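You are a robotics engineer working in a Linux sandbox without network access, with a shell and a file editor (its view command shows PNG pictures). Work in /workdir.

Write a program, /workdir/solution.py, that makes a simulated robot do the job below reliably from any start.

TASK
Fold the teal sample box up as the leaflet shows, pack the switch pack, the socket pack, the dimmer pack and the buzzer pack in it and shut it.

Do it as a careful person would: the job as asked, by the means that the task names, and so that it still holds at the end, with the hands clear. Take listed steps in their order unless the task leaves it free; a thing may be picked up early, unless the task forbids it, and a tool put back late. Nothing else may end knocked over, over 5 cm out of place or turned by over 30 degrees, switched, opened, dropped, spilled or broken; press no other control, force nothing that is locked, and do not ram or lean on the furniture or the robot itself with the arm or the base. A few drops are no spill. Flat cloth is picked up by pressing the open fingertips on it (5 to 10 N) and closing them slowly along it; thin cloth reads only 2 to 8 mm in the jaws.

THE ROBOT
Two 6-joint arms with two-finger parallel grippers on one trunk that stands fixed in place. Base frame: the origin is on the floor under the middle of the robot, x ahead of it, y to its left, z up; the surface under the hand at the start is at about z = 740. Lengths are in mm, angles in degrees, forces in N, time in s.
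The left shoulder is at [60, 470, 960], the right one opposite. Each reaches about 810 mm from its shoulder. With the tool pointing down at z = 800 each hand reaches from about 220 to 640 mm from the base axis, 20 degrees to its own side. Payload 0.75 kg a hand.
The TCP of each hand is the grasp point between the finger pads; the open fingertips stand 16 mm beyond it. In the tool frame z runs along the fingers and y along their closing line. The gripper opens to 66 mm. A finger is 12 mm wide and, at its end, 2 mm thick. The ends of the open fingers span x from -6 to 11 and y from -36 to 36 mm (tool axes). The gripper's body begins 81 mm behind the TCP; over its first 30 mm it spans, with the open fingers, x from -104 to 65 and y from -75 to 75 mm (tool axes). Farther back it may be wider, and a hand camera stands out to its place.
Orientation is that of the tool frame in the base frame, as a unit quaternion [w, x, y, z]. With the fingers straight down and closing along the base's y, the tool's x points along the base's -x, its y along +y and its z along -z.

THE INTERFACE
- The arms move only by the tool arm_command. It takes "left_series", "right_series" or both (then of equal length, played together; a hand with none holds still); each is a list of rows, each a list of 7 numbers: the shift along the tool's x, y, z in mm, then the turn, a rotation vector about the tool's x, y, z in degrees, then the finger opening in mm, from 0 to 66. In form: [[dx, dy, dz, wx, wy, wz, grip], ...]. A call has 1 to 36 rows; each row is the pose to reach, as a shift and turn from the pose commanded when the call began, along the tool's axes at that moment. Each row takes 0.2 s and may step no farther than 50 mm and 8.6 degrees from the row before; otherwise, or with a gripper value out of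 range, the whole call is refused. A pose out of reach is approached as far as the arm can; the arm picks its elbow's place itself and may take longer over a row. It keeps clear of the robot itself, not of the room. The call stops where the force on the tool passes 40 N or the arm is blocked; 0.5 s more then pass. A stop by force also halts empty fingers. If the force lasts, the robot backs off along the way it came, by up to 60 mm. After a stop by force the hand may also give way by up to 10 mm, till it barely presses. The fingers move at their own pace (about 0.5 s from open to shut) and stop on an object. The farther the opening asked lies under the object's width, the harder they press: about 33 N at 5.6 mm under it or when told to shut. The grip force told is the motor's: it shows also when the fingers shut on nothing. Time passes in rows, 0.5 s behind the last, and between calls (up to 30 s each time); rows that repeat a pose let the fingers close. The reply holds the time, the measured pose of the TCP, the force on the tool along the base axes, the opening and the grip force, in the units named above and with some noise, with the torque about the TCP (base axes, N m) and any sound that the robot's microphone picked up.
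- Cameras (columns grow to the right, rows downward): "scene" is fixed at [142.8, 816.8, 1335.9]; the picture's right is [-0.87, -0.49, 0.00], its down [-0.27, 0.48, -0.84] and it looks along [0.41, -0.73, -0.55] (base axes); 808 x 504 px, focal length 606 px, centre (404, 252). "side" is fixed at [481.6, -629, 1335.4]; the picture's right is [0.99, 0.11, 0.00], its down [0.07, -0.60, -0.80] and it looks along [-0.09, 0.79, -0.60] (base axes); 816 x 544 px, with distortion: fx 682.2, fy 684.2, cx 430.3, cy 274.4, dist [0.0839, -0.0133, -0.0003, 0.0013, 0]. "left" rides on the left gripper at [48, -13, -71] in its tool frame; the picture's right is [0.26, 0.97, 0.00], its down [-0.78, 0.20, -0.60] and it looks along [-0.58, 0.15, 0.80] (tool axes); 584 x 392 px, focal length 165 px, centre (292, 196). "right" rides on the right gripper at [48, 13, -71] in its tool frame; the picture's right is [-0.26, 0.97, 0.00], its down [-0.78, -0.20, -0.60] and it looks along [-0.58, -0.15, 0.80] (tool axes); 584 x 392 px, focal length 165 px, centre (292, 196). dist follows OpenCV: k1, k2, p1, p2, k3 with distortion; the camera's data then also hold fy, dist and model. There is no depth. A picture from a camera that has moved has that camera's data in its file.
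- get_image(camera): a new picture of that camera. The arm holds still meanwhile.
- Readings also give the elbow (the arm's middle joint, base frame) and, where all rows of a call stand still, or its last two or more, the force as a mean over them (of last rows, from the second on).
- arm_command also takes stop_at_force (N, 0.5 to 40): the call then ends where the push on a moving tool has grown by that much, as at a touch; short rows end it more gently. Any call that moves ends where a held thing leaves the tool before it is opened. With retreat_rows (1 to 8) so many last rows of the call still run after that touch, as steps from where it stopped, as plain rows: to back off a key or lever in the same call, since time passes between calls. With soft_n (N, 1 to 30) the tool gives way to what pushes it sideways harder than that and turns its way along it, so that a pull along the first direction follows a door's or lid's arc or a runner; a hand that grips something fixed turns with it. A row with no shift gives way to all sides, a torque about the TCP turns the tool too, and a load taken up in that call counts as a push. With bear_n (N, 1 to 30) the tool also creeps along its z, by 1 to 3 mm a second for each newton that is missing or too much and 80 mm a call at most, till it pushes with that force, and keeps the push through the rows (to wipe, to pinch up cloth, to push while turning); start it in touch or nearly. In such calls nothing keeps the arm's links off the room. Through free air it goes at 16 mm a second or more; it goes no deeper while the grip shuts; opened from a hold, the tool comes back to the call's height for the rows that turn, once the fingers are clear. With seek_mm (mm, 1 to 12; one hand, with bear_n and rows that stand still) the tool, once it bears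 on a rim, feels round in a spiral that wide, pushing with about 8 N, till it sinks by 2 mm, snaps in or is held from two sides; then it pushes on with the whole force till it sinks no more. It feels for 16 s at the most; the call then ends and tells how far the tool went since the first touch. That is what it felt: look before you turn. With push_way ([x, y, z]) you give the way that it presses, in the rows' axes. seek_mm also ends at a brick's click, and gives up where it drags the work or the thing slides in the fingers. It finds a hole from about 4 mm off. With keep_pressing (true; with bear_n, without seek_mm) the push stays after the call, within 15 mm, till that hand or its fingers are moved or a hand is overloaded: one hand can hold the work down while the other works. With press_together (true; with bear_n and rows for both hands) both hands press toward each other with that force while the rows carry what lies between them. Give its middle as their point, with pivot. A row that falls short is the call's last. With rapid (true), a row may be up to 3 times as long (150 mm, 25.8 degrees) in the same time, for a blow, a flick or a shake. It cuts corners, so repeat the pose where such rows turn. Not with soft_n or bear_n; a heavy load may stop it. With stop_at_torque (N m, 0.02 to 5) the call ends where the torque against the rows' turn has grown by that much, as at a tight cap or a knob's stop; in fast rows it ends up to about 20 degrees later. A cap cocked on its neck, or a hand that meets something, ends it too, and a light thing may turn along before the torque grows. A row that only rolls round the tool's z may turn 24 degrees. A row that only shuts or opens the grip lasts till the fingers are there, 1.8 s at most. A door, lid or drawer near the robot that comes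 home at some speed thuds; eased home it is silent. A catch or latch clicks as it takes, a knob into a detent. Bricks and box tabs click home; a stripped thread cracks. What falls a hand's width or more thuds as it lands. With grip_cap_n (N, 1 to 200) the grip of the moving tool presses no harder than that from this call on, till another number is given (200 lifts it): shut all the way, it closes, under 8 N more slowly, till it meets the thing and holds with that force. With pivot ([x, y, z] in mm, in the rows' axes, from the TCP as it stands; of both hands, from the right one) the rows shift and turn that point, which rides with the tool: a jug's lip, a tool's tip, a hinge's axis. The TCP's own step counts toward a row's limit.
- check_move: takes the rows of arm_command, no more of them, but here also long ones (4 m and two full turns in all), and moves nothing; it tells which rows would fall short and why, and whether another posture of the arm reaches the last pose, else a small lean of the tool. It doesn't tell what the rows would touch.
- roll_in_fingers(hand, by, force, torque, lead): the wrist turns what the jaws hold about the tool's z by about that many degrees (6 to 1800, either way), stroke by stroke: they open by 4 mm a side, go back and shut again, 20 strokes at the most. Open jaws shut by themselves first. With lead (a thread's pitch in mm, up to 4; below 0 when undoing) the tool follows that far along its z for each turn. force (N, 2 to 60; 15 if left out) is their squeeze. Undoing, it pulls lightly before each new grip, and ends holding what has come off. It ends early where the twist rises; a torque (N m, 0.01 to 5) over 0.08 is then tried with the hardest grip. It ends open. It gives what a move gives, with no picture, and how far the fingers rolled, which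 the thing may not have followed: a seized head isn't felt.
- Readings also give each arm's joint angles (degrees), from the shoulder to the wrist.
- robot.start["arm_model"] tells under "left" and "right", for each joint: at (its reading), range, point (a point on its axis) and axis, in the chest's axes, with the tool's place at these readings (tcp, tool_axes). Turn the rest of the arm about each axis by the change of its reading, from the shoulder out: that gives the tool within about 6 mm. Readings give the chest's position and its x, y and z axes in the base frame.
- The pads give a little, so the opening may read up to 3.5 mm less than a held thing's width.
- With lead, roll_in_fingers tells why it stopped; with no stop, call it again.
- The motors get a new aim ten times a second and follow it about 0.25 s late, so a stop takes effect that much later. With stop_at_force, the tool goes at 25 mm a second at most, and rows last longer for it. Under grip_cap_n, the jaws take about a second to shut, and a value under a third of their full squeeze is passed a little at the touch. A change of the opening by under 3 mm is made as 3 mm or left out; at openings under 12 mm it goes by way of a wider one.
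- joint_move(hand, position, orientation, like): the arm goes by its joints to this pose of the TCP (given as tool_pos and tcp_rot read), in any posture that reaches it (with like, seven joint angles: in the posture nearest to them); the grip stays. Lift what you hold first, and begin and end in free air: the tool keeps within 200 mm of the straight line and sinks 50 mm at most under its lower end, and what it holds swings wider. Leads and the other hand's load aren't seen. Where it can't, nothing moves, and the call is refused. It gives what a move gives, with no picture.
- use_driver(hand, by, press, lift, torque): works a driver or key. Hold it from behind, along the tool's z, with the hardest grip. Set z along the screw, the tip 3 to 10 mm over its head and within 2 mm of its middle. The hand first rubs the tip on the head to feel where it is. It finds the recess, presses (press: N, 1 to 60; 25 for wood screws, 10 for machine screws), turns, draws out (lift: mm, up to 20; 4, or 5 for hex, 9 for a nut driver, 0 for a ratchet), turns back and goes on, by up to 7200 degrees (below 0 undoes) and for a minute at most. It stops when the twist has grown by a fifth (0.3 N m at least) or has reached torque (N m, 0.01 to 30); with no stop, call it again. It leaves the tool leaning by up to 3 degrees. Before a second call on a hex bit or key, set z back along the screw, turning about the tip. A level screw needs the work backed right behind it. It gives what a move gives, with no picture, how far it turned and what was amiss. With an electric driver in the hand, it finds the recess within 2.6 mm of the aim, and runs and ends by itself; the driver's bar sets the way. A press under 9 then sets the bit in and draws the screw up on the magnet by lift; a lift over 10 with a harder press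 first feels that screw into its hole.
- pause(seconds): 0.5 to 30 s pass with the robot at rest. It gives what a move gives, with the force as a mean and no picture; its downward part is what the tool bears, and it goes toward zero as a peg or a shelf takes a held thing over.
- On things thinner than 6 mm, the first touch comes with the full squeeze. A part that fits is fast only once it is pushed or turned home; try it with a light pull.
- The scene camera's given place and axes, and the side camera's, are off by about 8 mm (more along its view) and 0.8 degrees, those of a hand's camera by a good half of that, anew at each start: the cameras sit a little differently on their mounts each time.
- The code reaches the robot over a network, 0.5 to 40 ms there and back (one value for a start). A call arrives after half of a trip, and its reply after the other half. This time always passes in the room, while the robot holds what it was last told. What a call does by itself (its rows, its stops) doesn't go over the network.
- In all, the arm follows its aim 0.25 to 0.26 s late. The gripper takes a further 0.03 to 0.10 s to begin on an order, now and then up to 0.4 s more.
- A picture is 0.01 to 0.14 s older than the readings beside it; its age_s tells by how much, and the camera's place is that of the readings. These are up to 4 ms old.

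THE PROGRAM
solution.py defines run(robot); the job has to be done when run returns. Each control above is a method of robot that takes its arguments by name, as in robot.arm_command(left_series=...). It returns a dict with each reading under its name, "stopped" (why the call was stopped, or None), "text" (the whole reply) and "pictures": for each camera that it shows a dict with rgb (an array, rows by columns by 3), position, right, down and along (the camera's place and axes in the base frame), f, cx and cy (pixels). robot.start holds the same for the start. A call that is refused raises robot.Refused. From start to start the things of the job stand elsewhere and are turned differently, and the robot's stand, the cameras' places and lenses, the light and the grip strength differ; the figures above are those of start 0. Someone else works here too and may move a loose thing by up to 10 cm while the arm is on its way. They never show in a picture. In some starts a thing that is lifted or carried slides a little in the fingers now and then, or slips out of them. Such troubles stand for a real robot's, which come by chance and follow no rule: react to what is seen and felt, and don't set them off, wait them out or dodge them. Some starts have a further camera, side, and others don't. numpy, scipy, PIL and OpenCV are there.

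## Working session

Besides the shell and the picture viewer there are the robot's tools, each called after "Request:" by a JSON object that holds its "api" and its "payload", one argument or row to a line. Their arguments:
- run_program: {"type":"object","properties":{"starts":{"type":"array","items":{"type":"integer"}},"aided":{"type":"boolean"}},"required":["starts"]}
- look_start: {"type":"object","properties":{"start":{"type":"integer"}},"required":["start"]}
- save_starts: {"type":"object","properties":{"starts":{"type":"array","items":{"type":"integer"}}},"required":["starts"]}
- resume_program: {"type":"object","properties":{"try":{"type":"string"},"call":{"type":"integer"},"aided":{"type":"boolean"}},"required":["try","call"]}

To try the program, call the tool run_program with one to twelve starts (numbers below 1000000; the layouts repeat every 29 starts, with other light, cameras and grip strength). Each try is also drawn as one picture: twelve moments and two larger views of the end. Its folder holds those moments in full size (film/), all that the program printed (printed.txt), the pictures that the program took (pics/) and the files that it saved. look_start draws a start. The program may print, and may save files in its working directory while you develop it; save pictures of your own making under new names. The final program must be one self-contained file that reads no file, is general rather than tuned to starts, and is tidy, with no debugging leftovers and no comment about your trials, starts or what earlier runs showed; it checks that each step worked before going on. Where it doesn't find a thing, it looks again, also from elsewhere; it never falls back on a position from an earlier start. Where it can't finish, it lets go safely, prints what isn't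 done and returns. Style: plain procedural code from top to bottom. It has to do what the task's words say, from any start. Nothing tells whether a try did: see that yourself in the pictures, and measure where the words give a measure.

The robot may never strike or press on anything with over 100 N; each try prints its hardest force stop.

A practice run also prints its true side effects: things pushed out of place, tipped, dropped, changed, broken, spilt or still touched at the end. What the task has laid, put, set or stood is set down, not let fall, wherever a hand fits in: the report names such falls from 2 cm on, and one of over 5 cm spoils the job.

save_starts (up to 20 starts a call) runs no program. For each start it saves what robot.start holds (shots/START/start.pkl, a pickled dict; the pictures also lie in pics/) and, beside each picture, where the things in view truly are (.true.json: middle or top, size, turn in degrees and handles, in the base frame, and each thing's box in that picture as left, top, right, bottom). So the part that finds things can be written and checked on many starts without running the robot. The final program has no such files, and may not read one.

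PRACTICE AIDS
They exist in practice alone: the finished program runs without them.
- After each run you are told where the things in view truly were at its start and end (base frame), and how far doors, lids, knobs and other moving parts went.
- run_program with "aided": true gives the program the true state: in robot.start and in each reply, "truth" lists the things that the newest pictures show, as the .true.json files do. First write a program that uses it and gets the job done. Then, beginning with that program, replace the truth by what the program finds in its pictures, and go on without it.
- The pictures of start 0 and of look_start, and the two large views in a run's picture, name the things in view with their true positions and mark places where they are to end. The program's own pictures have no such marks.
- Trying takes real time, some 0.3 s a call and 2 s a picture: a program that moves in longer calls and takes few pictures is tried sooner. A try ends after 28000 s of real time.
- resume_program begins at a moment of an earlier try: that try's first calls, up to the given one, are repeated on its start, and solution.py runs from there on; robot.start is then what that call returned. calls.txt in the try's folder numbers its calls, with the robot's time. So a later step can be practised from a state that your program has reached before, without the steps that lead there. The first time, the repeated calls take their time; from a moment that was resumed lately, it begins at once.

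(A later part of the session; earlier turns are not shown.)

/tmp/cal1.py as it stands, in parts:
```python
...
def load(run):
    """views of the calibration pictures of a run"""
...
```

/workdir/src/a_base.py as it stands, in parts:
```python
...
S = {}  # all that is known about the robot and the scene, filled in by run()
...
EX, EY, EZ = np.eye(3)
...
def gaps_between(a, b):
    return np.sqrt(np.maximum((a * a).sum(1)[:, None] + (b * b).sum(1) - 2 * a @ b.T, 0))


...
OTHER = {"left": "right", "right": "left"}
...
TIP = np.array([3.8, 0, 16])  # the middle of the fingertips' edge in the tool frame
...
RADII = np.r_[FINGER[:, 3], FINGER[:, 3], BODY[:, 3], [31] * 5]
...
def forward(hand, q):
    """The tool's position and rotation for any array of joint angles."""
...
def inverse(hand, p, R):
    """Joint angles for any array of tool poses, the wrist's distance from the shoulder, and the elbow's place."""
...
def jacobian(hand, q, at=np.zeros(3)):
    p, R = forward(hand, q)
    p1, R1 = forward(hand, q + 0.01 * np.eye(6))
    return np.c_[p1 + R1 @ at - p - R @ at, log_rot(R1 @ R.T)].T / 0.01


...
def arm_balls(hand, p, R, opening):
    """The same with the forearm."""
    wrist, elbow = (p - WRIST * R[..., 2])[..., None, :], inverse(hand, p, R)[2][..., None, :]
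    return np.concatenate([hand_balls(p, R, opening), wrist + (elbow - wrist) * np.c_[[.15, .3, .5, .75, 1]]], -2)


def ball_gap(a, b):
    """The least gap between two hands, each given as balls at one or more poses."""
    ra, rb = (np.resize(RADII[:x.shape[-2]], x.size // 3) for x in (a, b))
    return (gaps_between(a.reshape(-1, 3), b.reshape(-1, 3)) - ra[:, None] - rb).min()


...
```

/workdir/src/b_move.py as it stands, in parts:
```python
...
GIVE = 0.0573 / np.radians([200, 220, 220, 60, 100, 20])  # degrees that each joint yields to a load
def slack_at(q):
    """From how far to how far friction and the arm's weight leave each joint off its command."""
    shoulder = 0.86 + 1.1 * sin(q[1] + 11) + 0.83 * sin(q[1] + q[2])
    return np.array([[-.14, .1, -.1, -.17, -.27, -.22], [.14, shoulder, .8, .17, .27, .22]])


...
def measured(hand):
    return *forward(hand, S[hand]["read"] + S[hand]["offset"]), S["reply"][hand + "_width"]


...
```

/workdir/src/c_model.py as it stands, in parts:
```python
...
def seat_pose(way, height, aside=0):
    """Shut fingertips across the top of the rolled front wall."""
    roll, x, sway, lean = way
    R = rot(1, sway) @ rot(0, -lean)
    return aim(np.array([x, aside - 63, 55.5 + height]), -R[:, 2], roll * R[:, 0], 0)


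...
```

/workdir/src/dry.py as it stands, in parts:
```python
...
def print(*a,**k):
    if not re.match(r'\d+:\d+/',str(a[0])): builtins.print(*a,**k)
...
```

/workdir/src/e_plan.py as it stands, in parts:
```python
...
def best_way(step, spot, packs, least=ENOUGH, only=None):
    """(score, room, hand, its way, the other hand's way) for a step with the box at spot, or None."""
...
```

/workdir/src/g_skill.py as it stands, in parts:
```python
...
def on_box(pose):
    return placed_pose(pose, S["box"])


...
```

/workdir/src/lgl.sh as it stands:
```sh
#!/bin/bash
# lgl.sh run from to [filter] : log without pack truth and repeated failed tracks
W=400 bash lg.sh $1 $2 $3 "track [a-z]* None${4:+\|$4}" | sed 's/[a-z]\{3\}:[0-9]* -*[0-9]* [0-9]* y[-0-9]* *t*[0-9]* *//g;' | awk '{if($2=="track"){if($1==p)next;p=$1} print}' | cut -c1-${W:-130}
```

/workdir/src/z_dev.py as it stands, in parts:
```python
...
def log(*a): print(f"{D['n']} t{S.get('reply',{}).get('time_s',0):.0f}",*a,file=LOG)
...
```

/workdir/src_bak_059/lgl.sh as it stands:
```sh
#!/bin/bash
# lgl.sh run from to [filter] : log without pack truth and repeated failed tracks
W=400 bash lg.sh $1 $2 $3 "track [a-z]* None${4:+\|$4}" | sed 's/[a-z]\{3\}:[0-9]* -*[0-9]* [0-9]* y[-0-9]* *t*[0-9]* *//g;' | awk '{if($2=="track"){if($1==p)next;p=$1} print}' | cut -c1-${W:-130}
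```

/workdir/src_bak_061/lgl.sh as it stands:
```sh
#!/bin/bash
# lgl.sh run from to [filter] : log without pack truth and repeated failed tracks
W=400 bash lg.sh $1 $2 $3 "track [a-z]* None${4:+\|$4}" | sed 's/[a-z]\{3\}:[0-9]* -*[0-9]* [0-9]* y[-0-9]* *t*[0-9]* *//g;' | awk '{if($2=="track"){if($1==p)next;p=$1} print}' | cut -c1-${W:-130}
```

```bash
cd /workdir/src; awk '$1>=54 && $1<=58 || $1>=64 && $1<=74' ../runs/062_start24/log.txt | grep -a "settle\|^72\|^73" | cut -c1-330; sed -n 1,141p b_move.py
```

```text
55 t125 settle:332 l +[-125 45 6] -[-59 45 6] e1.0 w65.6 F17 |  
56 t126 settle:332 l +[-126 45 7] -[-61 45 7] e0.9 w65.6 F17 |  
57 t126 settle:332 l +[-125 45 7] -[-60 45 7] e0.4 w65.6 F4 |  
65 t141 settle:332 l +[-111 43 64] -[-45 43 65] e7.4 w66.0 F10 |  
66 t142 settle:332 l +[-115 44 60] -[-49 44 60] e1.5 w66.0 F5 |  
67 t142 settle:332 l +[-115 45 58] -[-49 44 58] e0.6 w66.0 F5 |  
72 t149 lever:1871 l +[-75 46 29] -[-45 46 5] e0.0 w39.3 F34 | LS=116 left hand out of reach, approached as far as the arm can: row 13 (row 13: joint 2 at its e STOP None
73 t150 lever:1875 l +[-72 46 25] -[-47 46 5] e0.0 w31.3 F21 | LS=124 left hand out of reach, approached as far as the arm can: row 1 (row 1: joint 2 at its end STOP None
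# ---------------------------------------------------------------- moving

GIVE = 0.0573 / np.radians([200, 220, 220, 60, 100, 20])  # degrees that each joint yields to a load


def slack_at(q):
    """From how far to how far friction and the arm's weight leave each joint off its command."""
    shoulder = 0.86 + 1.1 * sin(q[1] + 11) + 0.83 * sin(q[1] + q[2])
    return np.array([[-.14, .1, -.1, -.17, -.27, -.22], [.14, shoulder, .8, .17, .27, .22]])


def joints_at(hand, q, p, R, doubt):
    """Joint angles near q, by about this doubt, that bring the tool to a pose."""
    p0, R0 = forward(hand, q)
    weights = 1 / np.repeat([0.12, 0.06], 3)
    J, miss = jacobian(hand, q) * weights[:, None], np.r_[p - p0, log_rot(R @ R0.T)]
    return q + np.linalg.solve(J.T @ J + np.eye(6) / doubt ** 2, J.T @ (miss * weights))


def joint_reading(reply, hand):
    """The joint angles, made finer with the tool's pose that was read beside them."""
    R = Rotation.from_quat(np.roll(reply[hand + "_tcp_rot"], -1)).as_matrix()
    return joints_at(hand, np.delete(reply[hand + "_joint angles"], 2), reply[hand + "_tool_pos"], R, 0.035)


def rest_at(hand, q, sagged=True):
    S[hand].update(read=q, at=q, wanted=q, command=q - sagged * slack_at(q).mean(0), load=0)


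def wanted(hand):
    """The pose that the hand was last sent to."""
    return *forward(hand, S[hand]["wanted"] + S[hand]["offset"]), S[hand]["opening"]


def measured(hand):
    return *forward(hand, S[hand]["read"] + S[hand]["offset"]), S["reply"][hand + "_width"]


def tip_of(pose, finger=0):
    return pose[0] + pose[1] @ (TIP + finger * pose[2] / 2 * EY)


def in_steps(hand, poses, step, turn):
    p, R, _ = wanted(hand)
    path = []
    for p1, R1, opening in poses:
        swing = log_rot(R.T @ R1)
        count = max(1, int(np.ceil(max(norm(p1 - p) / step, norm(swing) / turn) - 1e-6)))
        path += [(p + (p1 - p) * k, R @ exp_rot(swing * k), opening) for k in np.arange(1, count + 1) / count]
        p, R = p1, R1
    return path


def rows_for(hand, path, push):
    """The rows that make the soft arm follow a path and push with a force, and the state that they end in."""
    arm = S[hand]
    p0, R0 = forward(hand, arm["command"])
    q, slack = arm["at"], np.clip(arm["at"] - arm["command"] + arm["load"], *slack_at(arm["at"]))
    rows, load = [], np.zeros(6)
    for p, R, opening in path:
        goal = np.clip(inverse(hand, p, R)[0] - arm["offset"], JOINT_LOW, JOINT_HIGH)
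        low, high = slack_at(goal)
        slack, q = np.clip(slack - 12 * (goal - q) * (high - low), low, high), goal
        if push is not None:
            load = jacobian(hand, q, TIP)[:3].T @ push * GIVE
            slack = np.clip(slack - 4 * load * (high - low), low, high)
        p, R = forward(hand, q - slack + load)
        rows.append([*((p - p0) @ R0), *log_rot(R0.T @ R), float(np.clip(opening, 0, 66))])
    return np.array(rows), dict(wanted=q, at=q, command=q - slack + load, load=load, opening=rows[-1][6])


def go(hand, poses, push=None, hold=0, step=22, turn=5.5, touching=False, carrying=False, **options):
    """Move a hand through poses of the base frame. False if it falls short or, when carrying, the load slips."""
    path = in_steps(hand, poses, step, turn)
    path += path[-1:] * hold
    arm, calls = S[hand], 0
    while path and calls < 12:
        rows, end = rows_for(hand, path[:30], push)
        jumps = np.diff(np.vstack([np.zeros(7), rows]), axis=0)
        parts = np.ceil(np.maximum(norm(jumps[:, :3]) / 46, norm(jumps[:, 3:6]) / 8.2) + 1e-9).astype(int)
        if parts.sum() > 36 and len(rows) > 1:
            count = max(1, (parts.cumsum() <= 36).sum())
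            (rows, end), jumps, parts = rows_for(hand, path[:count], push), jumps[:count], parts[:count]
        series = [(row - jump * k / n * np.r_[np.ones(6), 0]).tolist()
                  for row, jump, n in zip(rows, jumps, parts) for k in range(n)[::-1]]
        reply = S["reply"] = S["robot"].arm_command(**{hand + "_series": series}, **options)
        S["clicks"] += len(re.findall(r"click", " ".join(re.findall(r"heard:.*", reply["text"]))))
        stop, calls, before = reply["stopped"] or "", calls + 1, arm["read"]
        for either in HANDS:
            S[either]["read"] = joint_reading(reply, either)
        if not stop and "out of reach" in reply["text"]:
            rest_at(hand, arm["read"])
            arm.update(command=arm["command"] + end["load"], load=end["load"], opening=end["opening"])
            return False
        if stop:
            reset = "measured one" in stop
            for either in HANDS if reset else [hand]:
                rest_at(either, S[either]["read"], sagged=not reset)
            row = int(re.search(r"row (\d+)|$", stop)[1] or 1)
            arm["opening"] = series[min(row, len(series)) - 1][6]
            if carrying or "left the tool" not in stop:
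                return False
            path = path[min((parts.cumsum() < row).sum(), len(path) - 1):]
            continue
        arm.update(end)
        if push is None and not touching:
            q, slack, (low, high) = arm["read"], end["wanted"] - end["command"], slack_at(end["wanted"])
            dragged = ((slack <= low + 1e-6) | (slack >= high - 1e-6)) & (np.abs(q - before) > 0.2)
            arm.update(at=q, command=np.where(dragged, end["command"] + 0.7 * np.clip(q - end["wanted"], -.5, .5),
                                              q - np.clip(q - end["command"], low, high)))
        path = path[len(rows):]
    return not path


def settle(hand, within=0.8):
    """Repeat the last pose till the fingertips are there."""
    for _ in range(3):
        if norm(tip_of(measured(hand)) - tip_of(wanted(hand))) < within:
            break
        go(hand, [wanted(hand)])


def bear(hand, poses, most):
    """Take the fingertips down through poses against a load of at most so much. Gives the load; None if they stick."""
    push = -2 * EZ
    for pose in poses:
        for _ in range(5):
            go(hand, [pose], push=push, step=6)
            miss, J = tip_of(wanted(hand)) - tip_of(measured(hand)), jacobian(hand, S[hand]["read"], TIP)[:3]
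            push = np.clip(push + 0.7 * np.linalg.solve(J * GIVE @ J.T, miss), [-5, -5, -most], [5, 5, 0])
            if miss[2] > -4.5:
                break
        else:
            return None
    return push


def width(hand):
    return S["reply"][hand + "_width"]
```

```bash
cd /workdir/src; grep -n "JOINT_LOW\|JOINT_HIGH" a_base.py | head -4; sed -n 41,160p e_plan.py; sed -n 72,75p ../runs/062_start24/calls.txt | cut -c1-400; grep -ah "out of reach" ../runs/06[2]*/log.txt | grep -ao "^[0-9]* t[0-9]* [a-z_]*\|row [0-9]*: .\{12\}" | paste - - | head -20
```

```text
128:JOINT_LOW = np.array([-175, -104, 2, -175, -105, -175.0])
129:JOINT_HIGH = np.array([175, 70, 178, 175, 126, 175.0])
def room(hand, p, R, opening, packs):
    """How much room a hand has at poses, toward its joints' limits, the trunk, the table, the leaflet and packs."""
    q, stretch, _ = inverse(hand, p, R)
    balls = arm_balls(hand, p, R, opening)
    gap = np.hypot(np.maximum(balls[..., 0] - CHEST[0], 0), np.maximum(balls[..., 2] - CHEST[1], 0))
    gap = np.minimum(gap, leaflet_distance(balls))
    gap[..., 8:] = np.minimum(gap[..., 8:], balls[..., 8:, 2] - TABLE + 8)
    for name in packs:
        gap = np.minimum(gap, pack_distance(balls, name) + ENOUGH)
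    joints = 2 * np.minimum(q - JOINT_LOW, JOINT_HIGH - q).min(-1)
    return np.min([(gap - RADII).min(-1), 603 - stretch, stretch - 230, joints, 2 * q[..., 4] - 6], 0), q


def stroke_room(hand, poses, spot, packs):
    """The least room along each of many strokes, given in the frame of a thing at spot or else of the base."""
    space, q = room(hand, *(poses if spot is None else placed_pose(poses, spot)), packs)
    return np.where((np.abs(np.diff(q, axis=-2)) > 170).any((-1, -2)), -99, space.min(-1))


def strokes(ways, poses_of, cost_of=lambda way: 0):
    ways = list(ways)
    return ways, stacked(stacked(poses_of(way)) for way in ways), np.array([cost_of(way) for way in ways], float)


def presses(points, azimuths, leans, *cuboids):
    """The ways to hold the box down at one of these points, clear of its sides and of cuboids (middle, half size)."""
    ways = []
    for way in itertools.product(points, azimuths, leans, (0, 90, 180, 270)):
        balls = hand_balls(*press_pose(way))
        balls[:, 0] = np.abs(balls[:, 0])
        if all((cuboid_distance(balls, *cuboid) - RADII[:len(balls)]).min() > 3
               for cuboid in (([88, 0, 26], [6, 127, 26]), *cuboids)):
            ways.append(way)
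    return strokes(ways, lambda way: [press_pose(way), press_pose(way, 60)], lambda way: way[2] / 10)


@functools.cache
def choices(step):
    """For a step: the working hand's strokes, the helping hand's, and the gaps between the two hands."""
    rolls, helping, together = (1, -1), None, slice(None)
    if step in LENGTH:
        first, deep = 63 - LENGTH[step], LENGTH[step] + 4 if step != "inner wall" else 30
        along = (0, 25, -25, 45, -45) if step in SIDES else (0, 30, -30) if step == "flap" else (0,)
        working = strokes(itertools.product(rolls, along), lambda way: [
            lever_pose(step, way, inset, height, tilt, opening) for inset, height, tilt, opening in (
                (first, 75, 0, 66), (first, 4, -2, 66), (first, 4, 20, 62), (first, 4, 41, 56),
                (deep, 4, 30, 35))], lambda way: abs(way[1]) / 10)
    elif step in EARS:
        working = strokes(itertools.product(rolls, (0, 12, 22)), lambda way: [ear_pose(step, way, 0, 36, 60)] + [
            ear_pose(step, way, angle) for angle in range(0, 171, 34)], lambda way: way[1] / 3)
        helping = presses([(x, y, CARD) for x in (-55, 0, 55) for y in (-158, 0, 160)], range(0, 360, 30), (20, 38))
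    elif step == "roll":
        working = strokes(STRADDLES, lambda way: [lift_pose(way, *point) for point in LIFT[::4]] + [
            roll_pose(way, *row) for row in STAND_UP[1::3] + ROLL_DOWN[1::3]],
            lambda way: abs(way[2]) / 3 + abs(way[1]) / 15)
        helping = presses([(x, y, CARD) for x in (-25, 0, 25) for y in (5, 15, 28)], range(30, 151, 15), (17, 25, 33),
                          ([55, 67, 28], [31, 2, 28]), ([0, -45, 50], [82, 28, 35]))
    elif step == "seat":
        working = strokes(STRADDLES, lambda way: [front_pose(way, -65.5, 28, 0, 10)])
        helping = strokes([(roll, x * s, sway * s, lean) for roll, x, sway, lean, s in itertools.product(
            rolls, (25, 60), (0, 14, 28, 40), (0, 12, 24), (1, -1))], lambda way: [
            seat_pose(way, 0), seat_pose(way, 40)], lambda way: abs(way[2]) / 8 + way[3] / 4)
    elif step == "press":
        working = strokes(itertools.product(rolls, (0, 45, -45), (0, 14, -14), (0, 12)), lambda way: [
            seat_pose(way, 0), seat_pose(way, 50)], lambda way: abs(way[1]) / 30 + abs(way[2]) / 8 + way[3] / 4)
    elif step in ("tip up", "tip down"):
        working = strokes(itertools.product(rolls, (0, 30, -30), (0, 15, -15)), lambda way: [
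            tip_up_pose(way, 0, 34, 60), tip_up_pose(way, 40, 34, 60)] + [
            tip_up_pose(way, angle) for angle in range(0, 97 if step == "tip up" else 49, 16)],
            lambda way: abs(way[2]) / 3 + abs(way[1]) / 15)
    elif step.startswith("pack"):
        working = strokes(BOX_GRIPS, lambda way: [shifted(pack_pose(way, height), place) for place in PACK_PLACES
                                                  for height in (70, CARD)], lambda way: abs(way[1]) / 3)
    else:
        working = strokes(itertools.product(rolls, (0, 30, -30)), lambda way: [
            lid_pose(way, 22, 0, 110), lid_pose(way, 60, 0, 110), lid_pose(way, 90, 0, 110), lid_pose(way, 90, 30, 80),
            corner_pose(way, 37), corner_pose(way, 10), lid_hand(way, -20, 53, 0, 66, -1),
            *(shifted(lid_pose(way, 22, 0, 110), [0, 40, z]) for z in (0, 95))], lambda way: abs(way[1]) / 15)
        helping = strokes(itertools.product(rolls, (-90, -105, -75, -120, -60)), lambda way: [
            guide_pose(way, *point) for point in ((-75, 35), (-110, 115), (-52, 80), (-55, 58))],
            lambda way: abs(way[1] + 90) / 6)
        together = slice(0, 5)
    if helping is None:
        return working, None, None, None
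    gaps = [[ball_gap(a[together], b) for b in hand_balls(*helping[1])] for a in hand_balls(*working[1])]
    return working, helping, np.array(gaps), together


def best_way(step, spot, packs, least=ENOUGH, only=None):
    """(score, room, hand, its way, the other hand's way) for a step with the box at spot, or None."""
    working, helping, gaps, together = choices(step)
    found = []
    for hand in HANDS if only is None else only[:1]:
        space = stroke_room(hand, working[1], spot, packs)[:, None]
        if only:
            space = np.where([[way == only[1]] for way in working[0]], space, -99)
        if space.max() < least or step == "pack by the " + OTHER[hand]:
            continue
        cost = working[2][:, None]
        if helping:
            space = np.minimum(np.minimum(space, gaps + 6), stroke_room(OTHER[hand], helping[1], spot, packs))
            cost = cost + helping[2] - 0.4 * np.minimum(gaps - 25, 0) * (step in EARS) + np.array([
                50 * (way in S["shunned"]) - 5 * (S["holding"] == (OTHER[hand], way)) for way in helping[0]])
        score = np.where(space >= least, np.minimum(space, 20) - cost, -np.inf)
        for _ in range(14):
            i, j = np.unravel_index(score.argmax(), score.shape)
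            if score[i, j] == -np.inf:
                break
            arms = helping and [arm_balls(h, *placed_pose([x[k] for x in poses], spot))
                                for h, poses, k in ((hand, working[1], i), (OTHER[hand], helping[1], j))]
            if helping and ball_gap(arms[0][together], arms[1]) + 6 < least:
                score[i, j] = -np.inf
            elif step == "roll" and not best_way("seat", spot, packs, least, (hand, working[0][i])):
                score[i] = -np.inf
            else:
                found.append((score[i, j], space[i, j], hand, working[0][i], helping[0][j] if helping else None))
                break
    return max(found, key=lambda f: f[0], default=None)


72 149.3 s arm_command
73 150.1 s arm_command
74 150.8 s arm_command
75 150.8 s get_image
137 t225 lever	row 14: the arm can'
138 t226 lever	row 2: the arm can'
156 t249 lever	row 14: the arm can'
157 t250 lever	row 1: the arm can'
216 t329 lever	row 10: the arm can'
425 t713 travel	row 4: the arm woul
427 t715 travel	row 1: the arm woul
432 t720 settle	row 1: the arm woul
436 t724 press_top	row 1: the arm woul
438 t726 seat_tabs	row 1: the arm woul
439 t727 seat_tabs	row 2: the arm woul
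440 t728 seat_tabs	row 1: the arm woul
441 t728 travel	row 1: the arm woul
442 t730 travel	row 1: the arm woul
443 t730 travel	row 1: the arm woul
444 t731 travel	row 1: the arm woul
445 t732 travel	row 1: the arm woul
446 t732 travel	row 1: the arm woul
447 t733 hands_clear	row 1: the arm woul
72 t149 lever	row 13: joint 2 at i
```

```bash
cd /workdir/src; W=200 bash lgl.sh 062_start11 396 450 | sed 's/hand out of reach, approached as far as the arm can//' | head -70; grep -a "out of reach" ../runs/062_start11/log.txt | head -2 | cut -c1-400; sed -n 8,47p f_find.py
```

```text
396 lift_front:1957 r +[23 -81 47] -[23 -126 8] e5.3 w59.8 F4 | FW=9 
397 lift_front:1958 r +[22 -75 64] -[22 -121 26] e2.0 w60.2 F11 | FW=27 WT=2 IW=46 
398 lift_front:1959 r +[23 -28 91] -[23 -73 52] e11.3 w59.8 F12 | LF=89 FW=88 
399 lift_front:1960 r +[21 -87 125] -[21 -133 87] e3.6 w59.5 F9 | LF=85 FW=42 
400 track right d[-1.2 -1.1 -0.0] at 334.2 100.8 -15.3 n91 s0.78 FW=92/42~1.7 IW=61/46
400 plan_for roll ('right', (1, 22, 0), ((-25, 5, 3.0), 105, 25, 0))
401 roll_over:1965 r +[22 -140 63] -[22 -170 36] e2.1 w40.6 F6
404 roll_over:1967 r +[24 -44 66] -[23 -74 39] e2.0 w40.6 F15 | LS=79 LF=89 FW=89 WT=5 IW=72 
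405 bear:340 r +[24 -44 57] -[23 -76 36] e3.0 w38.1 F16 | LF=91 FW=88 WT=7 IW=91 
406 bear:340 r +[25 -39 54] -[24 -69 40] e6.8 w33.0 F19 | LS=80 LF=95 RF=92 FW=91 WT=8 IW=93 
407 bear:340 r +[24 -41 52] -[24 -71 38] e4.3 w33.6 F10 | LF=92 RF=90 FW=90 IW=99 
409 bear:340 r +[23 -43 49] -[23 -71 42] e7.8 w28.2 F7 | 336 98 y-17 z2 t0 LS=82 RS=82 LF=89 IW=107 
410 bear:340 r +[23 -44 48] -[22 -71 42] e7.2 w28.2 F9 | IW=108 
411 bear:340 r +[22 -45 45] -[22 -72 39] e3.7 w27.8 F16 | 336 97 y-17 z1 t0 WT=10 IW=113 
412 bear:340 r +[22 -45 42] -[22 -70 41] e7.2 w24.6 F29 | 335 97 y-17 z1 t0 LS=84 RS=84 LF=91 RF=91 FW=91 WT=16 
413 bear:340 r +[22 -46 41] -[22 -70 41] e7.0 w24.6 F14 | IW=114 
415 bear:340 r +[21 -47 36] -[21 -72 36] e1.9 w25.0 F11 | 335 96 y-17 z1 t0 LS=85 RS=85 IW=121 
416 bear:340 r +[21 -50 35] -[21 -72 34] e5.9 w22.1 F19 | WT=20 IW=124 
417 bear:340 r +[21 -50 34] -[21 -72 34] e5.3 w21.8 F19 | LS=86 RS=86 
418 bear:340 r +[21 -50 34] -[21 -72 33] e5.0 w21.8 F13 | IW=126 
419 bear:340 r +[21 -50 34] -[21 -72 33] e4.9 w21.8 F29
420 squeeze_shut:1980 r +[21 -56 32] -[21 -71 32] e4.6 w14.7 F15 | WT=36 
421 squeeze_shut:1983 r +[22 -54 24] -[21 -74 24] e1.2 w19.5 F18 | 334 94 y-17 z1 t0 LS=87 WT=34 IW=125 
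422 squeeze_shut:1980 r +[22 -62 20] -[22 -70 20] e2.6 w8.0 F25 | 335 97 y-17 z2 t0 RS=88 WT=57 IW=122 
423 seat_tabs:2001 r +[22 -62 20] -[22 -70 20] e0.2 w8.3 F15 | WT=59 IW=120 
424 let_up:1419 l +[-24 20 84] -[-24 20 84] e7.1 w0.0 F13
425 travel:1398 l +[-46 -40 87] -[-46 -40 87] e0.0 w0.0 F10 | left : row 4 (row 4: the arm would meet STOP None
426 travel:1402 l +[-46 -42 110] -[-46 -42 110] e6.9 w0.0 F10
427 travel:1398 l +[-49 -50 112] -[-49 -50 112] e0.0 w0.0 F6 | left : row 1 (row 1: the arm would meet STOP None
428 travel:1402 l +[-51 -49 132] -[-51 -49 132] e9.5 w0.0 F8
429 travel:1398 l +[-62 -63 80] -[-62 -63 80] e6.2 w0.0 F6
430 seat_tabs:2009 l +[-61 -63 59] -[-61 -63 59] e4.2 w0.0 F6
433 press_top:1989 l +[-58 -64 59] -[-58 -64 59] e7.2 w0.0 F7 | WT=60 
434 press_top:1991 l +[-61 -61 56] -[-61 -61 56] e3.7 w0.0 F11 | LS=88 IW=119 
435 press_top:1991 l +[-61 -61 55] -[-61 -61 55] e3.7 w0.0 F16
436 press_top:1991 l +[-61 -61 55] -[-61 -61 55] e0.0 w0.0 F17 | left : row 1 (row 1: the arm would meet STOP None
437 seat_tabs:2013 r +[21 -59 15] -[21 -75 15] e5.6 w15.7 F16 | 335 96 y-17 z2 t0 WT=68 IW=108 
438 seat_tabs:2014 l +[-61 -60 55] -[-61 -60 55] e0.0 w0.0 F16 | left : row 1 (row 1: the arm would meet STOP None
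439 seat_tabs:2015 l +[-60 -61 61] -[-60 -61 61] e0.0 w0.0 F9 | 335 93 y-17 z2 t0 LF=90 RF=90 FW=89 WT=62 left : row 2 (row 2: the arm would meet STO
440 seat_tabs:2018 l +[-59 -61 62] -[-59 -61 62] e0.0 w0.0 F10 | left : row 1 (row 1: the arm would meet STOP None
441 travel:1398 l +[-59 -62 62] -[-59 -62 62] e0.0 w0.0 F9 | left : row 1 (row 1: the arm would meet STOP None
442 travel:1402 l +[-96 -65 54] -[-33 -66 69] e0.0 w65.0 F7 | 342 87 y-16 z2 t0 WT=60 IW=110 left : row 1 (row 1: the arm would meet STOP None
443 travel:1398 l +[-96 -65 54] -[-33 -66 69] e0.0 w65.0 F7 | left : row 1 (row 1: the arm would meet STOP None
444 travel:1402 l +[-96 -65 54] -[-33 -66 70] e0.0 w65.0 F8 | left : row 1 (row 1: the arm would meet STOP None
445 travel:1398 l +[-96 -65 55] -[-33 -66 70] e0.0 w64.6 F7 | left : row 1 (row 1: the arm would meet STOP None
446 travel:1402 l +[-96 -65 55] -[-33 -66 70] e0.0 w64.6 F7 | 342 88 y-16 z2 t0 left : row 1 (row 1: the arm would meet STOP None
447 hands_clear:2274 l +[-96 -65 55] -[-33 -66 70] e0.0 w64.6 F7 | left : row 1 (row 1: the arm would meet STOP None
448 hands_clear:2274 r +[36 -55 106] -[35 -81 106] e12.1 w25.9 F8 | 348 80 y-5 z70 t27 WT=48 IW=107 BW=1 
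449 travel:1398 l +[-110 254 238] -[-92 191 239] e4.5 w65.6 F13 | 347 101 y-10 z2 t0 LS=80 RS=80 LF=85 RF=88 FW=52 WT=36 IW=74 
450 travel:1398 r +[70 -400 238] -[88 -464 237] e4.2 w65.9 F12
137 t225 lever:1871 l +[68 1 4] -[115 1 39] e0.0 w58.2 F19 | RS=50 left hand out of reach, approached as far as the arm can: row 14 (row 14: the arm can't ta STOP None
138 t226 lever:1875 l +[69 0 4] -[115 1 39] e0.0 w58.2 F18 |  left hand out of reach, approached as far as the arm can: row 2 (row 2: the arm can't take STOP None
def travel(hand, goal, carrying=False):
    """Take a hand through free air to a pose of the base frame, sending the other one away if it is in the way."""
    for _ in range(3):
        path, margin = free_path(hand, goal)
        if margin < -3 and not at_rest(OTHER[hand]) and not is_holding(OTHER[hand]) and goal is not REST[hand]:
            rest(OTHER[hand])
            path, margin = free_path(hand, goal)
        if margin < -15:
            raise GiveUp(f"the {hand} hand has no free way")
        if go(hand, path, step=46, turn=8, carrying=carrying):
            return True
        if carrying:
            return False
        go(hand, [shifted(wanted(hand), 30 * EZ)])
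    raise GiveUp(f"the {hand} hand is blocked")


def at_rest(hand):
    return norm(wanted(hand)[0] - REST[hand][0]) < 20


def is_holding(hand):
    return S["holding"] is not None and S["holding"][0] == hand


def let_up():
    """The hand that holds the box down comes off it."""
    if S["holding"]:
        hand, S["holding"] = S["holding"][0], None
        pose = wanted(hand)
        go(hand, [shifted(pose, 8 * EZ), shifted(pose, 35 * EZ - 40 * pose[1][:, 2])])


def rest(hand):
    if is_holding(hand):
        let_up()
    if not at_rest(hand):
        travel(hand, REST[hand])
```

View /workdir/runs/062_start11/film.png

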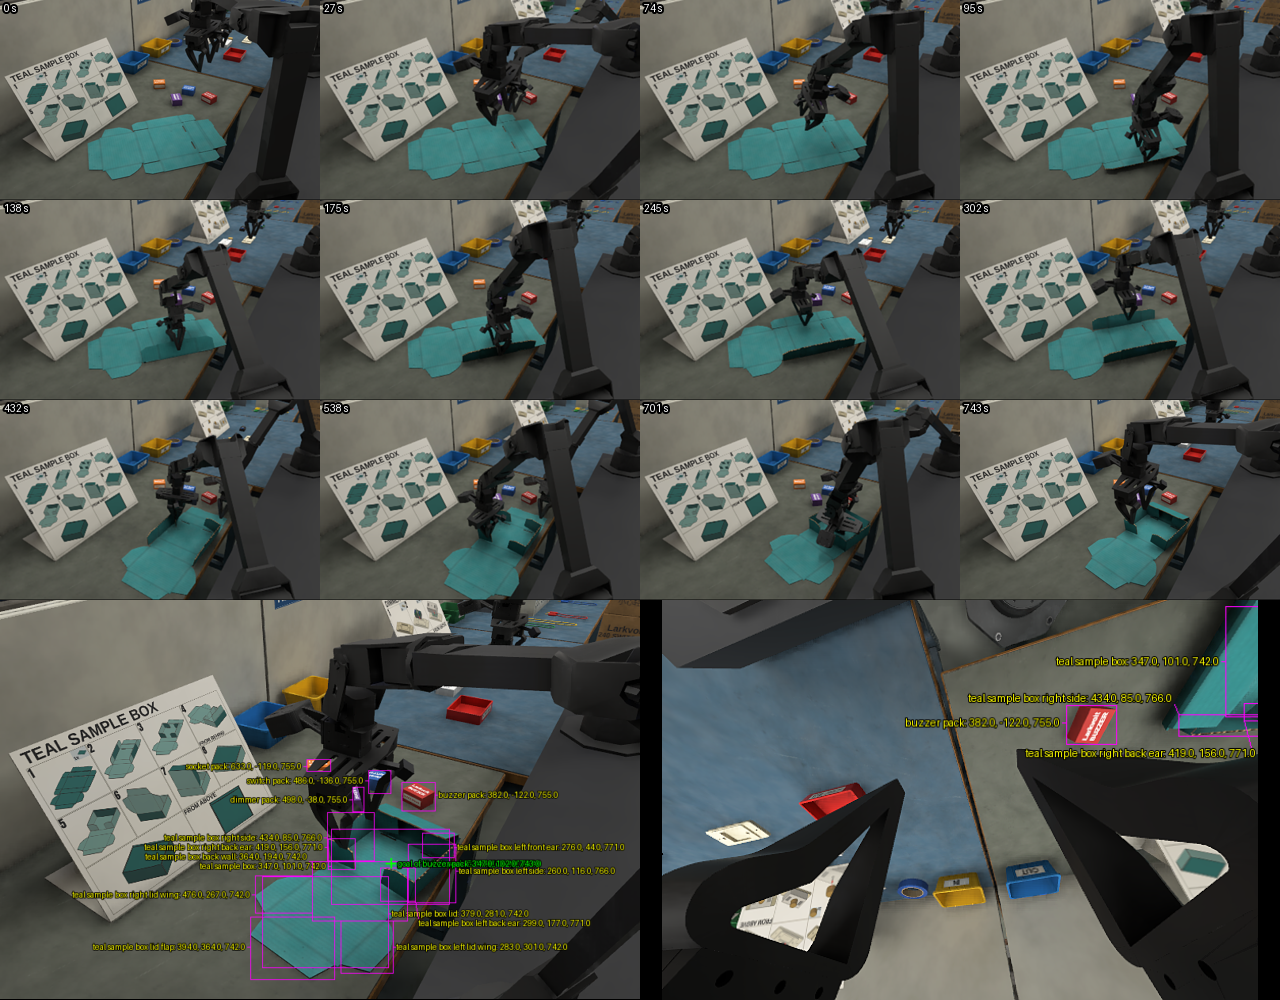

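```bash
cd /workdir/src; grep -n "def arm_balls" -B22 -A16 a_base.py | sed -n 1,60p; grep -n "def seat_pose" -A8 c_model.py; cat > /tmp/seat.py <<'EOF'
import pickle,glob,sys,os
src=''.join(open(f'/workdir/src/{n}.py').read()+'\n' for n in 'a_base b_move c_model d_see e_plan f_find g_skill'.split())
exec(src)
for d in sorted(glob.glob('/workdir/runs/0[56][92]*')):
    for f in sorted(glob.glob(d+'/state_seat_tabs*.pkl')):
        n,s=pickle.load(open(f,'rb'));S.update(s);S.setdefault('stance',{})
        hand,way,_=S['plan'][2];o=OTHER[hand]
        h=best_way('seat',S['box'],(),-6,(hand,way))
        L=[l for l in open(d+'/log.txt',errors='ignore') if l[0].isdigit() and n<int(l.split()[0])<n+22]
        meet=sum('would' in l for l in L)
        if h is None: print(d[-11:],n,'no helper');continue
        p,R,op=on_box(seat_pose(h[4],0))
        A=arm_balls(hand,*measured(hand));B=arm_balls(o,p,R,op)
        rd=lambda hh,p,R,op,push:(lambda q:arm_balls(hh,*forward(hh,q-slack_at(q).mean(0)+jacobian(hh,q,TIP)[:3].T@(-push*EZ)*GIVE),op))(inverse(hh,p,R)[0]-S[hh]['offset'])
        g=gaps_between(A,B)-RADII[:,None]-RADII[None]
        print(d[-11:],n,np.round(S['box']),hand[0],way,h[4],'room %.0f true %.0f read %.0f cmd %.0f'%(h[1],ball_gap(A,B),ball_gap(rd(hand,*measured(hand),0),rd(o,p,R,op,0)),ball_gap(rd(hand,*measured(hand),11),rd(o,p,R,op,20))),np.unravel_index(g.argmin(),g.shape),'meet',meet)
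EOF
python3 /tmp/seat.py | sed 's/np.int64//g'
```

```text
159-    lift = 90 - rise - atan(CRANK, UPPER)
160-    dip = -atan(d[..., 2] - upper * sin(rise), out - upper * cos(rise))
161-    M = np.swapaxes(rot(2, azimuth) @ rot(1, dip), -1, -2) @ R @ rot(1, -90)
162-    q = np.stack([-s * azimuth, lift, dip - lift + 90, -s * atan(M[..., 1, 0], -M[..., 2, 0]),
163-                  np.degrees(np.arccos(np.clip(M[..., 0, 0], -1, 1))), -s * atan(M[..., 0, 1], M[..., 0, 2])], -1)
164-    elbow = SHOULDER[hand] + upper * np.stack([cos(rise) * cos(azimuth), cos(rise) * sin(azimuth), sin(rise)], -1)
165-    return q, stretch, elbow
166-
167-
168-def jacobian(hand, q, at=np.zeros(3)):
169-    p, R = forward(hand, q)
170-    p1, R1 = forward(hand, q + 0.01 * np.eye(6))
171-    return np.c_[p1 + R1 @ at - p - R @ at, log_rot(R1 @ R.T)].T / 0.01
172-
173-
174-def hand_balls(p, R, opening):
175-    """The middles of the balls that cover a hand, for any array of poses."""
176-    finger = FINGER[:, :3] + np.asarray(opening)[..., None, None] / 2 * EY
177-    body = np.broadcast_to(BODY[:, :3], finger.shape[:-2] + (len(BODY), 3))
178-    return p[..., None, :] + np.concatenate([finger, finger * [1, -1, 1], body], -2) @ np.swapaxes(R, -1, -2)
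179-
180-
181:def arm_balls(hand, p, R, opening):
182-    """The same with the forearm."""
183-    wrist, elbow = (p - WRIST * R[..., 2])[..., None, :], inverse(hand, p, R)[2][..., None, :]
184-    return np.concatenate([hand_balls(p, R, opening), wrist + (elbow - wrist) * np.c_[[.15, .3, .5, .75, 1]]], -2)
185-
186-
187-def ball_gap(a, b):
188-    """The least gap between two hands, each given as balls at one or more poses."""
189-    ra, rb = (np.resize(RADII[:x.shape[-2]], x.size // 3) for x in (a, b))
190-    return (gaps_between(a.reshape(-1, 3), b.reshape(-1, 3)) - ra[:, None] - rb).min()
191-
192-
193-def stacked(poses):
194-    return tuple(np.array(x, float) for x in zip(*poses))
195-
196-
197-def aim(point, z, y, opening, finger=0, squeeze=0):
181:def seat_pose(way, height, aside=0):
182-    """Shut fingertips across the top of the rolled front wall."""
183-    roll, x, sway, lean = way
184-    R = rot(1, sway) @ rot(0, -lean)
185-    return aim(np.array([x, aside - 63, 55.5 + height]), -R[:, 2], roll * R[:, 0], 0)
186-
187-
188-def tip_up_pose(way, angle, opening=0, height=0):
189-    """A pinch on the front wall while the tray is tipped up about the back wall's crease."""
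059_start13 405 [331. 151.  16.] r (1, -44, -10) (-1, 60, 40, 24) room 20 true 18 read 27 cmd 34 ((14), (12)) meet 0
059_start17 440 [398. 120.  14.] r (1, -44, -10) (-1, 60, 40, 24) room 11 true 15 read 12 cmd 16 ((14), (12)) meet 0
059_start25 411 [368.  -8.  30.] r (1, -44, -20) (1, 60, 28, 24) room 21 true 16 read 4 cmd 27 ((14), (8)) meet 0
059_start25 450 [370. -16.  31.] r (1, -44, -20) (-1, 60, 28, 24) room 22 true 19 read 6 cmd 31 ((14), (12)) meet 0
/059_start3 391 [373. -14.  32.] r (1, -44, -10) (-1, 60, 40, 24) room 11 true 17 read 24 cmd 38 ((14), (12)) meet 0
/059_start3 427 [378. -16.  33.] r (1, -44, -10) (-1, 60, 40, 24) room 10 true 15 read 20 cmd 38 ((14), (12)) meet 0
/059_start7 363 [368. 169.  18.] r (1, -44, -20) (-1, 60, 28, 12) room 15 true 9 read 12 cmd 16 ((14), (12)) meet 0
/059_start7 402 [366. 166.  18.] r (1, -44, -20) (1, 60, 40, 12) room 18 true 30 read 35 cmd 38 ((14), (8)) meet 0
/059_start8 430 [358. 159.   9.] r (1, -44, -20) (-1, 60, 40, 12) room 18 true 32 read 38 cmd 40 ((14), (12)) meet 0
/062_start1 405 [354.  81. -14.] r (1, 44, 0) (1, -60, -14, 24) room 20 true 20 read 11 cmd 25 ((13), (3)) meet 0
062_start10 419 [349. 142.  14.] r (1, -22, -10) (-1, 60, 40, 24) room 6 true 1 read -5 cmd 4 ((14), (12)) meet 0
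062_start11 422 [333. 100. -15.] r (1, 22, 0) (-1, -60, -14, 24) room 7 true 1 read -11 cmd 7 ((13), (7)) meet 10
062_start12 396 [361. 172.  16.] r (1, -44, -20) (-1, 60, 28, 12) room 13 true 8 read 3 cmd 10 ((14), (12)) meet 0
062_start14 350 [397. 123.  14.] r (1, 0, -20) (-1, 60, 40, 24) room 12 true 6 read 14 cmd 21 ((14), (12)) meet 0
062_start15 388 [350. 140.  14.] r (1, -44, -10) (-1, 60, 40, 24) room 20 true 15 read 14 cmd 21 ((14), (12)) meet 0
062_start18 390 [350. 162.  14.] r (1, -44, -20) (1, 60, 40, 12) room 21 true 29 read 41 cmd 44 ((14), (8)) meet 0
062_start20 350 [366. 176.  12.] r (1, -44, -20) (1, 60, 28, 0) room 5 true -0 read -0 cmd 2 ((14), (8)) meet 0
062_start21 410 [351. 122.  -1.] r (1, -44, -10) (-1, 60, 40, 24) room 16 true 17 read 14 cmd 21 ((14), (12)) meet 0
062_start21 448 [346. 122.  -1.] r (1, -44, -10) (-1, 60, 40, 24) room 17 true 14 read 14 cmd 23 ((14), (12)) meet 0
062_start26 356 [411. 142.  29.] r (1, -44, -20) (1, 60, 28, 24) room 21 true 16 read 15 cmd 21 ((14), (8)) meet 0
062_start27 435 [365. 169.  21.] r (1, -44, -20) (1, 60, 40, 12) room 17 true 31 read 37 cmd 38 ((14), (8)) meet 0
062_start27 471 [363. 162.  21.] r (1, -44, -20) (1, 60, 40, 12) room 22 true 30 read 38 cmd 40 ((14), (8)) meet 0
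```

```bash
cd /workdir/src; sed -n 100,116p c_model.py; grep -n "def aim" -A16 a_base.py; W=150 bash lgl.sh 062_start21 408 432 | head -30; W=150 bash lgl.sh 062_start27 433 452 | head -24
```

```text
def rest_after(angle):
    """Where a crease springs back to after it was folded this far."""
    return max(0.63 * angle - 11, 0)


# ---------------------------------------------------------------- hand poses for each step, in the box frame

def lever_pose(name, way, inset, height, tilt, opening, squeeze=0):
    """One fingertip stands inset from a panel's crease, and the hand tilts so that the other one comes over it."""
    roll, along = way
    _, at, out, _ = PANELS[name]
    point = at * [1, 1, 0] + along * np.cross(EZ, out) - inset * out + height * EZ
    z, y = out * sin(tilt) - EZ * cos(tilt), out * cos(tilt) + EZ * sin(tilt)
    return aim(point, z, -roll * y, opening, roll, squeeze)

197:def aim(point, z, y, opening, finger=0, squeeze=0):
198-    """The pose with tool axes z and y that has the middle between the fingertips, or finger +1 or -1, at point."""
199-    R = frame(z, np.asarray(y, float))
200-    return point - R @ (TIP + finger * opening / 2 * EY), R, max(opening - squeeze, 0)
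201-
202-
203-def on_corner(pose):
204-    """The same with the lower corner of the fingertips at that point."""
205-    across = pose[1][:, 0]
206-    return shifted(pose, across * np.clip(across[2] * 30, -5, 5))
207-
208-
209-def shifted(pose, by, opening=None):
210-    return pose[0] + by, pose[1], pose[2] if opening is None else opening
211-
212-
408 squeeze_shut:1980 r +[-45 -55 31] -[-45 -72 31] e3.5 w16.3 F12 | LS=87 RS=87 WT=34 IW=125 
409 squeeze_shut:1983 r +[-49 -53 17] -[-49 -74 17] e7.5 w21.1 F15 | 353 118 y0 z2 t0 WT=36 
410 squeeze_shut:1980 r +[-49 -64 13] -[-49 -72 13] e11.2 w8.4 F9 | 353 119 y-1 z2 t0 WT=58 IW=121 
411 seat_tabs:2001 r +[-49 -64 13] -[-49 -72 13] e0.1 w8.4 F18
412 let_up:1419 l +[9 23 84] -[9 23 84] e8.0 w0.0 F9 | LS=88 RS=88 WT=60 IW=120 
413 travel:1398 l +[62 -62 89] -[62 -62 89] e4.4 w0.0 F29
414 seat_tabs:2009 l +[61 -67 66] -[61 -67 66] e3.2 w0.0 F27
416 press_top:1989 l +[60 -65 57] -[60 -65 57] e4.3 w0.0 F31
417 press_top:1991 l +[61 -65 56] -[61 -65 56] e3.7 w0.0 F24 | WT=61 IW=119 
418 press_top:1991 l +[61 -65 56] -[61 -65 56] e3.6 w0.0 F23
419 press_top:1991 l +[61 -65 56] -[61 -65 56] e3.3 w0.0 F32 | WT=64 IW=116 
420 seat_tabs:2013 r +[-51 -61 9] -[-51 -77 9] e4.1 w15.6 F12 | 353 119 y-1 z1 t0 WT=70 IW=109 
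421 seat_tabs:2014 l +[61 -65 55] -[61 -65 55] e3.0 w0.0 F33 | 353 119 y-1 z2 t0 
422 seat_tabs:2015 l +[60 -62 63] -[60 -62 63] e4.6 w0.0 F17 | 353 115 y0 z2 t0 FW=90 WT=62 
423 seat_tabs:2018 l +[90 -45 131] -[90 -45 131] e2.6 w0.0 F32
424 travel:1398 l +[-58 248 236] -[-57 182 237] e2.9 w66.0 F15
425 roll_front:2043 r +[-51 -61 7] -[-51 -78 7] e1.2 w16.4 F18 | IW=110 
426 roll_front:2044 r +[-50 -38 95] -[-50 -94 94] e11.3 w56.3 F8 | 351 123 y-1 z2 t0 LS=81 RS=81 LF=83 RF=88 FW=52 WT=38 IW=72 
427 track right d[-3.1 3.2 0.1] at 347.6 125.6 -0.7 n69 s0.57 RS=85/81 LF=90/83 RB=90/85 FW=90/52 WT=84/38 IW=95/72
427 plan_for roll ('right', (1, -44, -10), ((0, 15, 3.0), 60, 25, 0))
428 travel:1398 l +[-3 10 81] -[-3 10 81] e1.3 w0.0 F13
429 track left d[-0.5 0.7 0.3] at 347.5 125.6 -0.4 n76 s0.89 LF=89/83 RB=90/85
430 hold_down:1822 l +[-1 11 10] -[-1 11 10] e1.8 w0.0 F14
432 hold_down:1825 l +[-4 14 5] -[-4 14 5] e3.4 w0.0 F25 | 351 123 y-1 z1 t0 
434 bear:340 r +[-47 -54 24] -[-47 -76 24] e6.6 w21.4 F19 | 365 166 y22 z1 t0 LS=87 RS=87 WT=33 IW=124 
435 squeeze_shut:1980 r +[-48 -68 18] -[-48 -76 18] e12.0 w8.0 F11 | 366 165 y22 z2 t0 LS=88 RS=88 FW=91 WT=58 IW=121 
436 seat_tabs:2001 r +[-48 -68 18] -[-48 -76 18] e1.0 w8.3 F32 | 366 164 y22 z2 t0 WT=59 IW=120 
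437 let_up:1419 l +[7 31 85] -[7 31 85] e6.9 w0.0 F8 | 365 164 y22 z2 t0 
438 travel:1398 l +[60 -64 87] -[60 -64 87] e2.0 w0.0 F21 | 365 163 y22 z2 t0 WT=60 IW=119 
439 seat_tabs:2009 l +[62 -70 65] -[62 -70 65] e2.3 w0.0 F20
442 press_top:1989 l +[61 -71 58] -[61 -71 58] e5.2 w0.0 F7
443 press_top:1991 l +[61 -71 57] -[61 -71 57] e4.9 w0.0 F15
444 press_top:1991 l +[61 -71 57] -[61 -71 57] e4.7 w0.0 F26 | WT=62 IW=117 
445 press_top:1991 l +[61 -71 57] -[61 -71 57] e4.5 w0.0 F33 | WT=64 IW=115 
446 seat_tabs:2013 r +[-53 -67 11] -[-53 -84 11] e7.8 w16.6 F14 | 364 161 y23 z1 t0 FW=90 WT=71 IW=105 
447 seat_tabs:2014 l +[60 -71 56] -[60 -71 56] e3.8 w0.0 F31
448 seat_tabs:2015 l +[60 -69 67] -[60 -69 67] e1.0 w0.0 F12 | 366 157 y23 z2 t0 WT=62 IW=110 
449 seat_tabs:2018 l +[89 -60 134] -[89 -60 134] e3.8 w0.0 F24 | BW=0 
450 travel:1398 l +[10 215 235] -[-14 153 236] e2.7 w65.9 F11 | 366 158 y23 z2 t1 
451 roll_front:2043 r +[-53 -69 12] -[-54 -85 13] e1.1 w16.2 F14 | 365 157 y23 z2 t1 
452 roll_front:2044 r +[-50 -46 101] -[-51 -102 101] e14.4 w56.2 F8 | 362 164 y22 z2 t0 LS=82 RS=81 LF=86 RF=88 FW=52 WT=38 IW=71 
```

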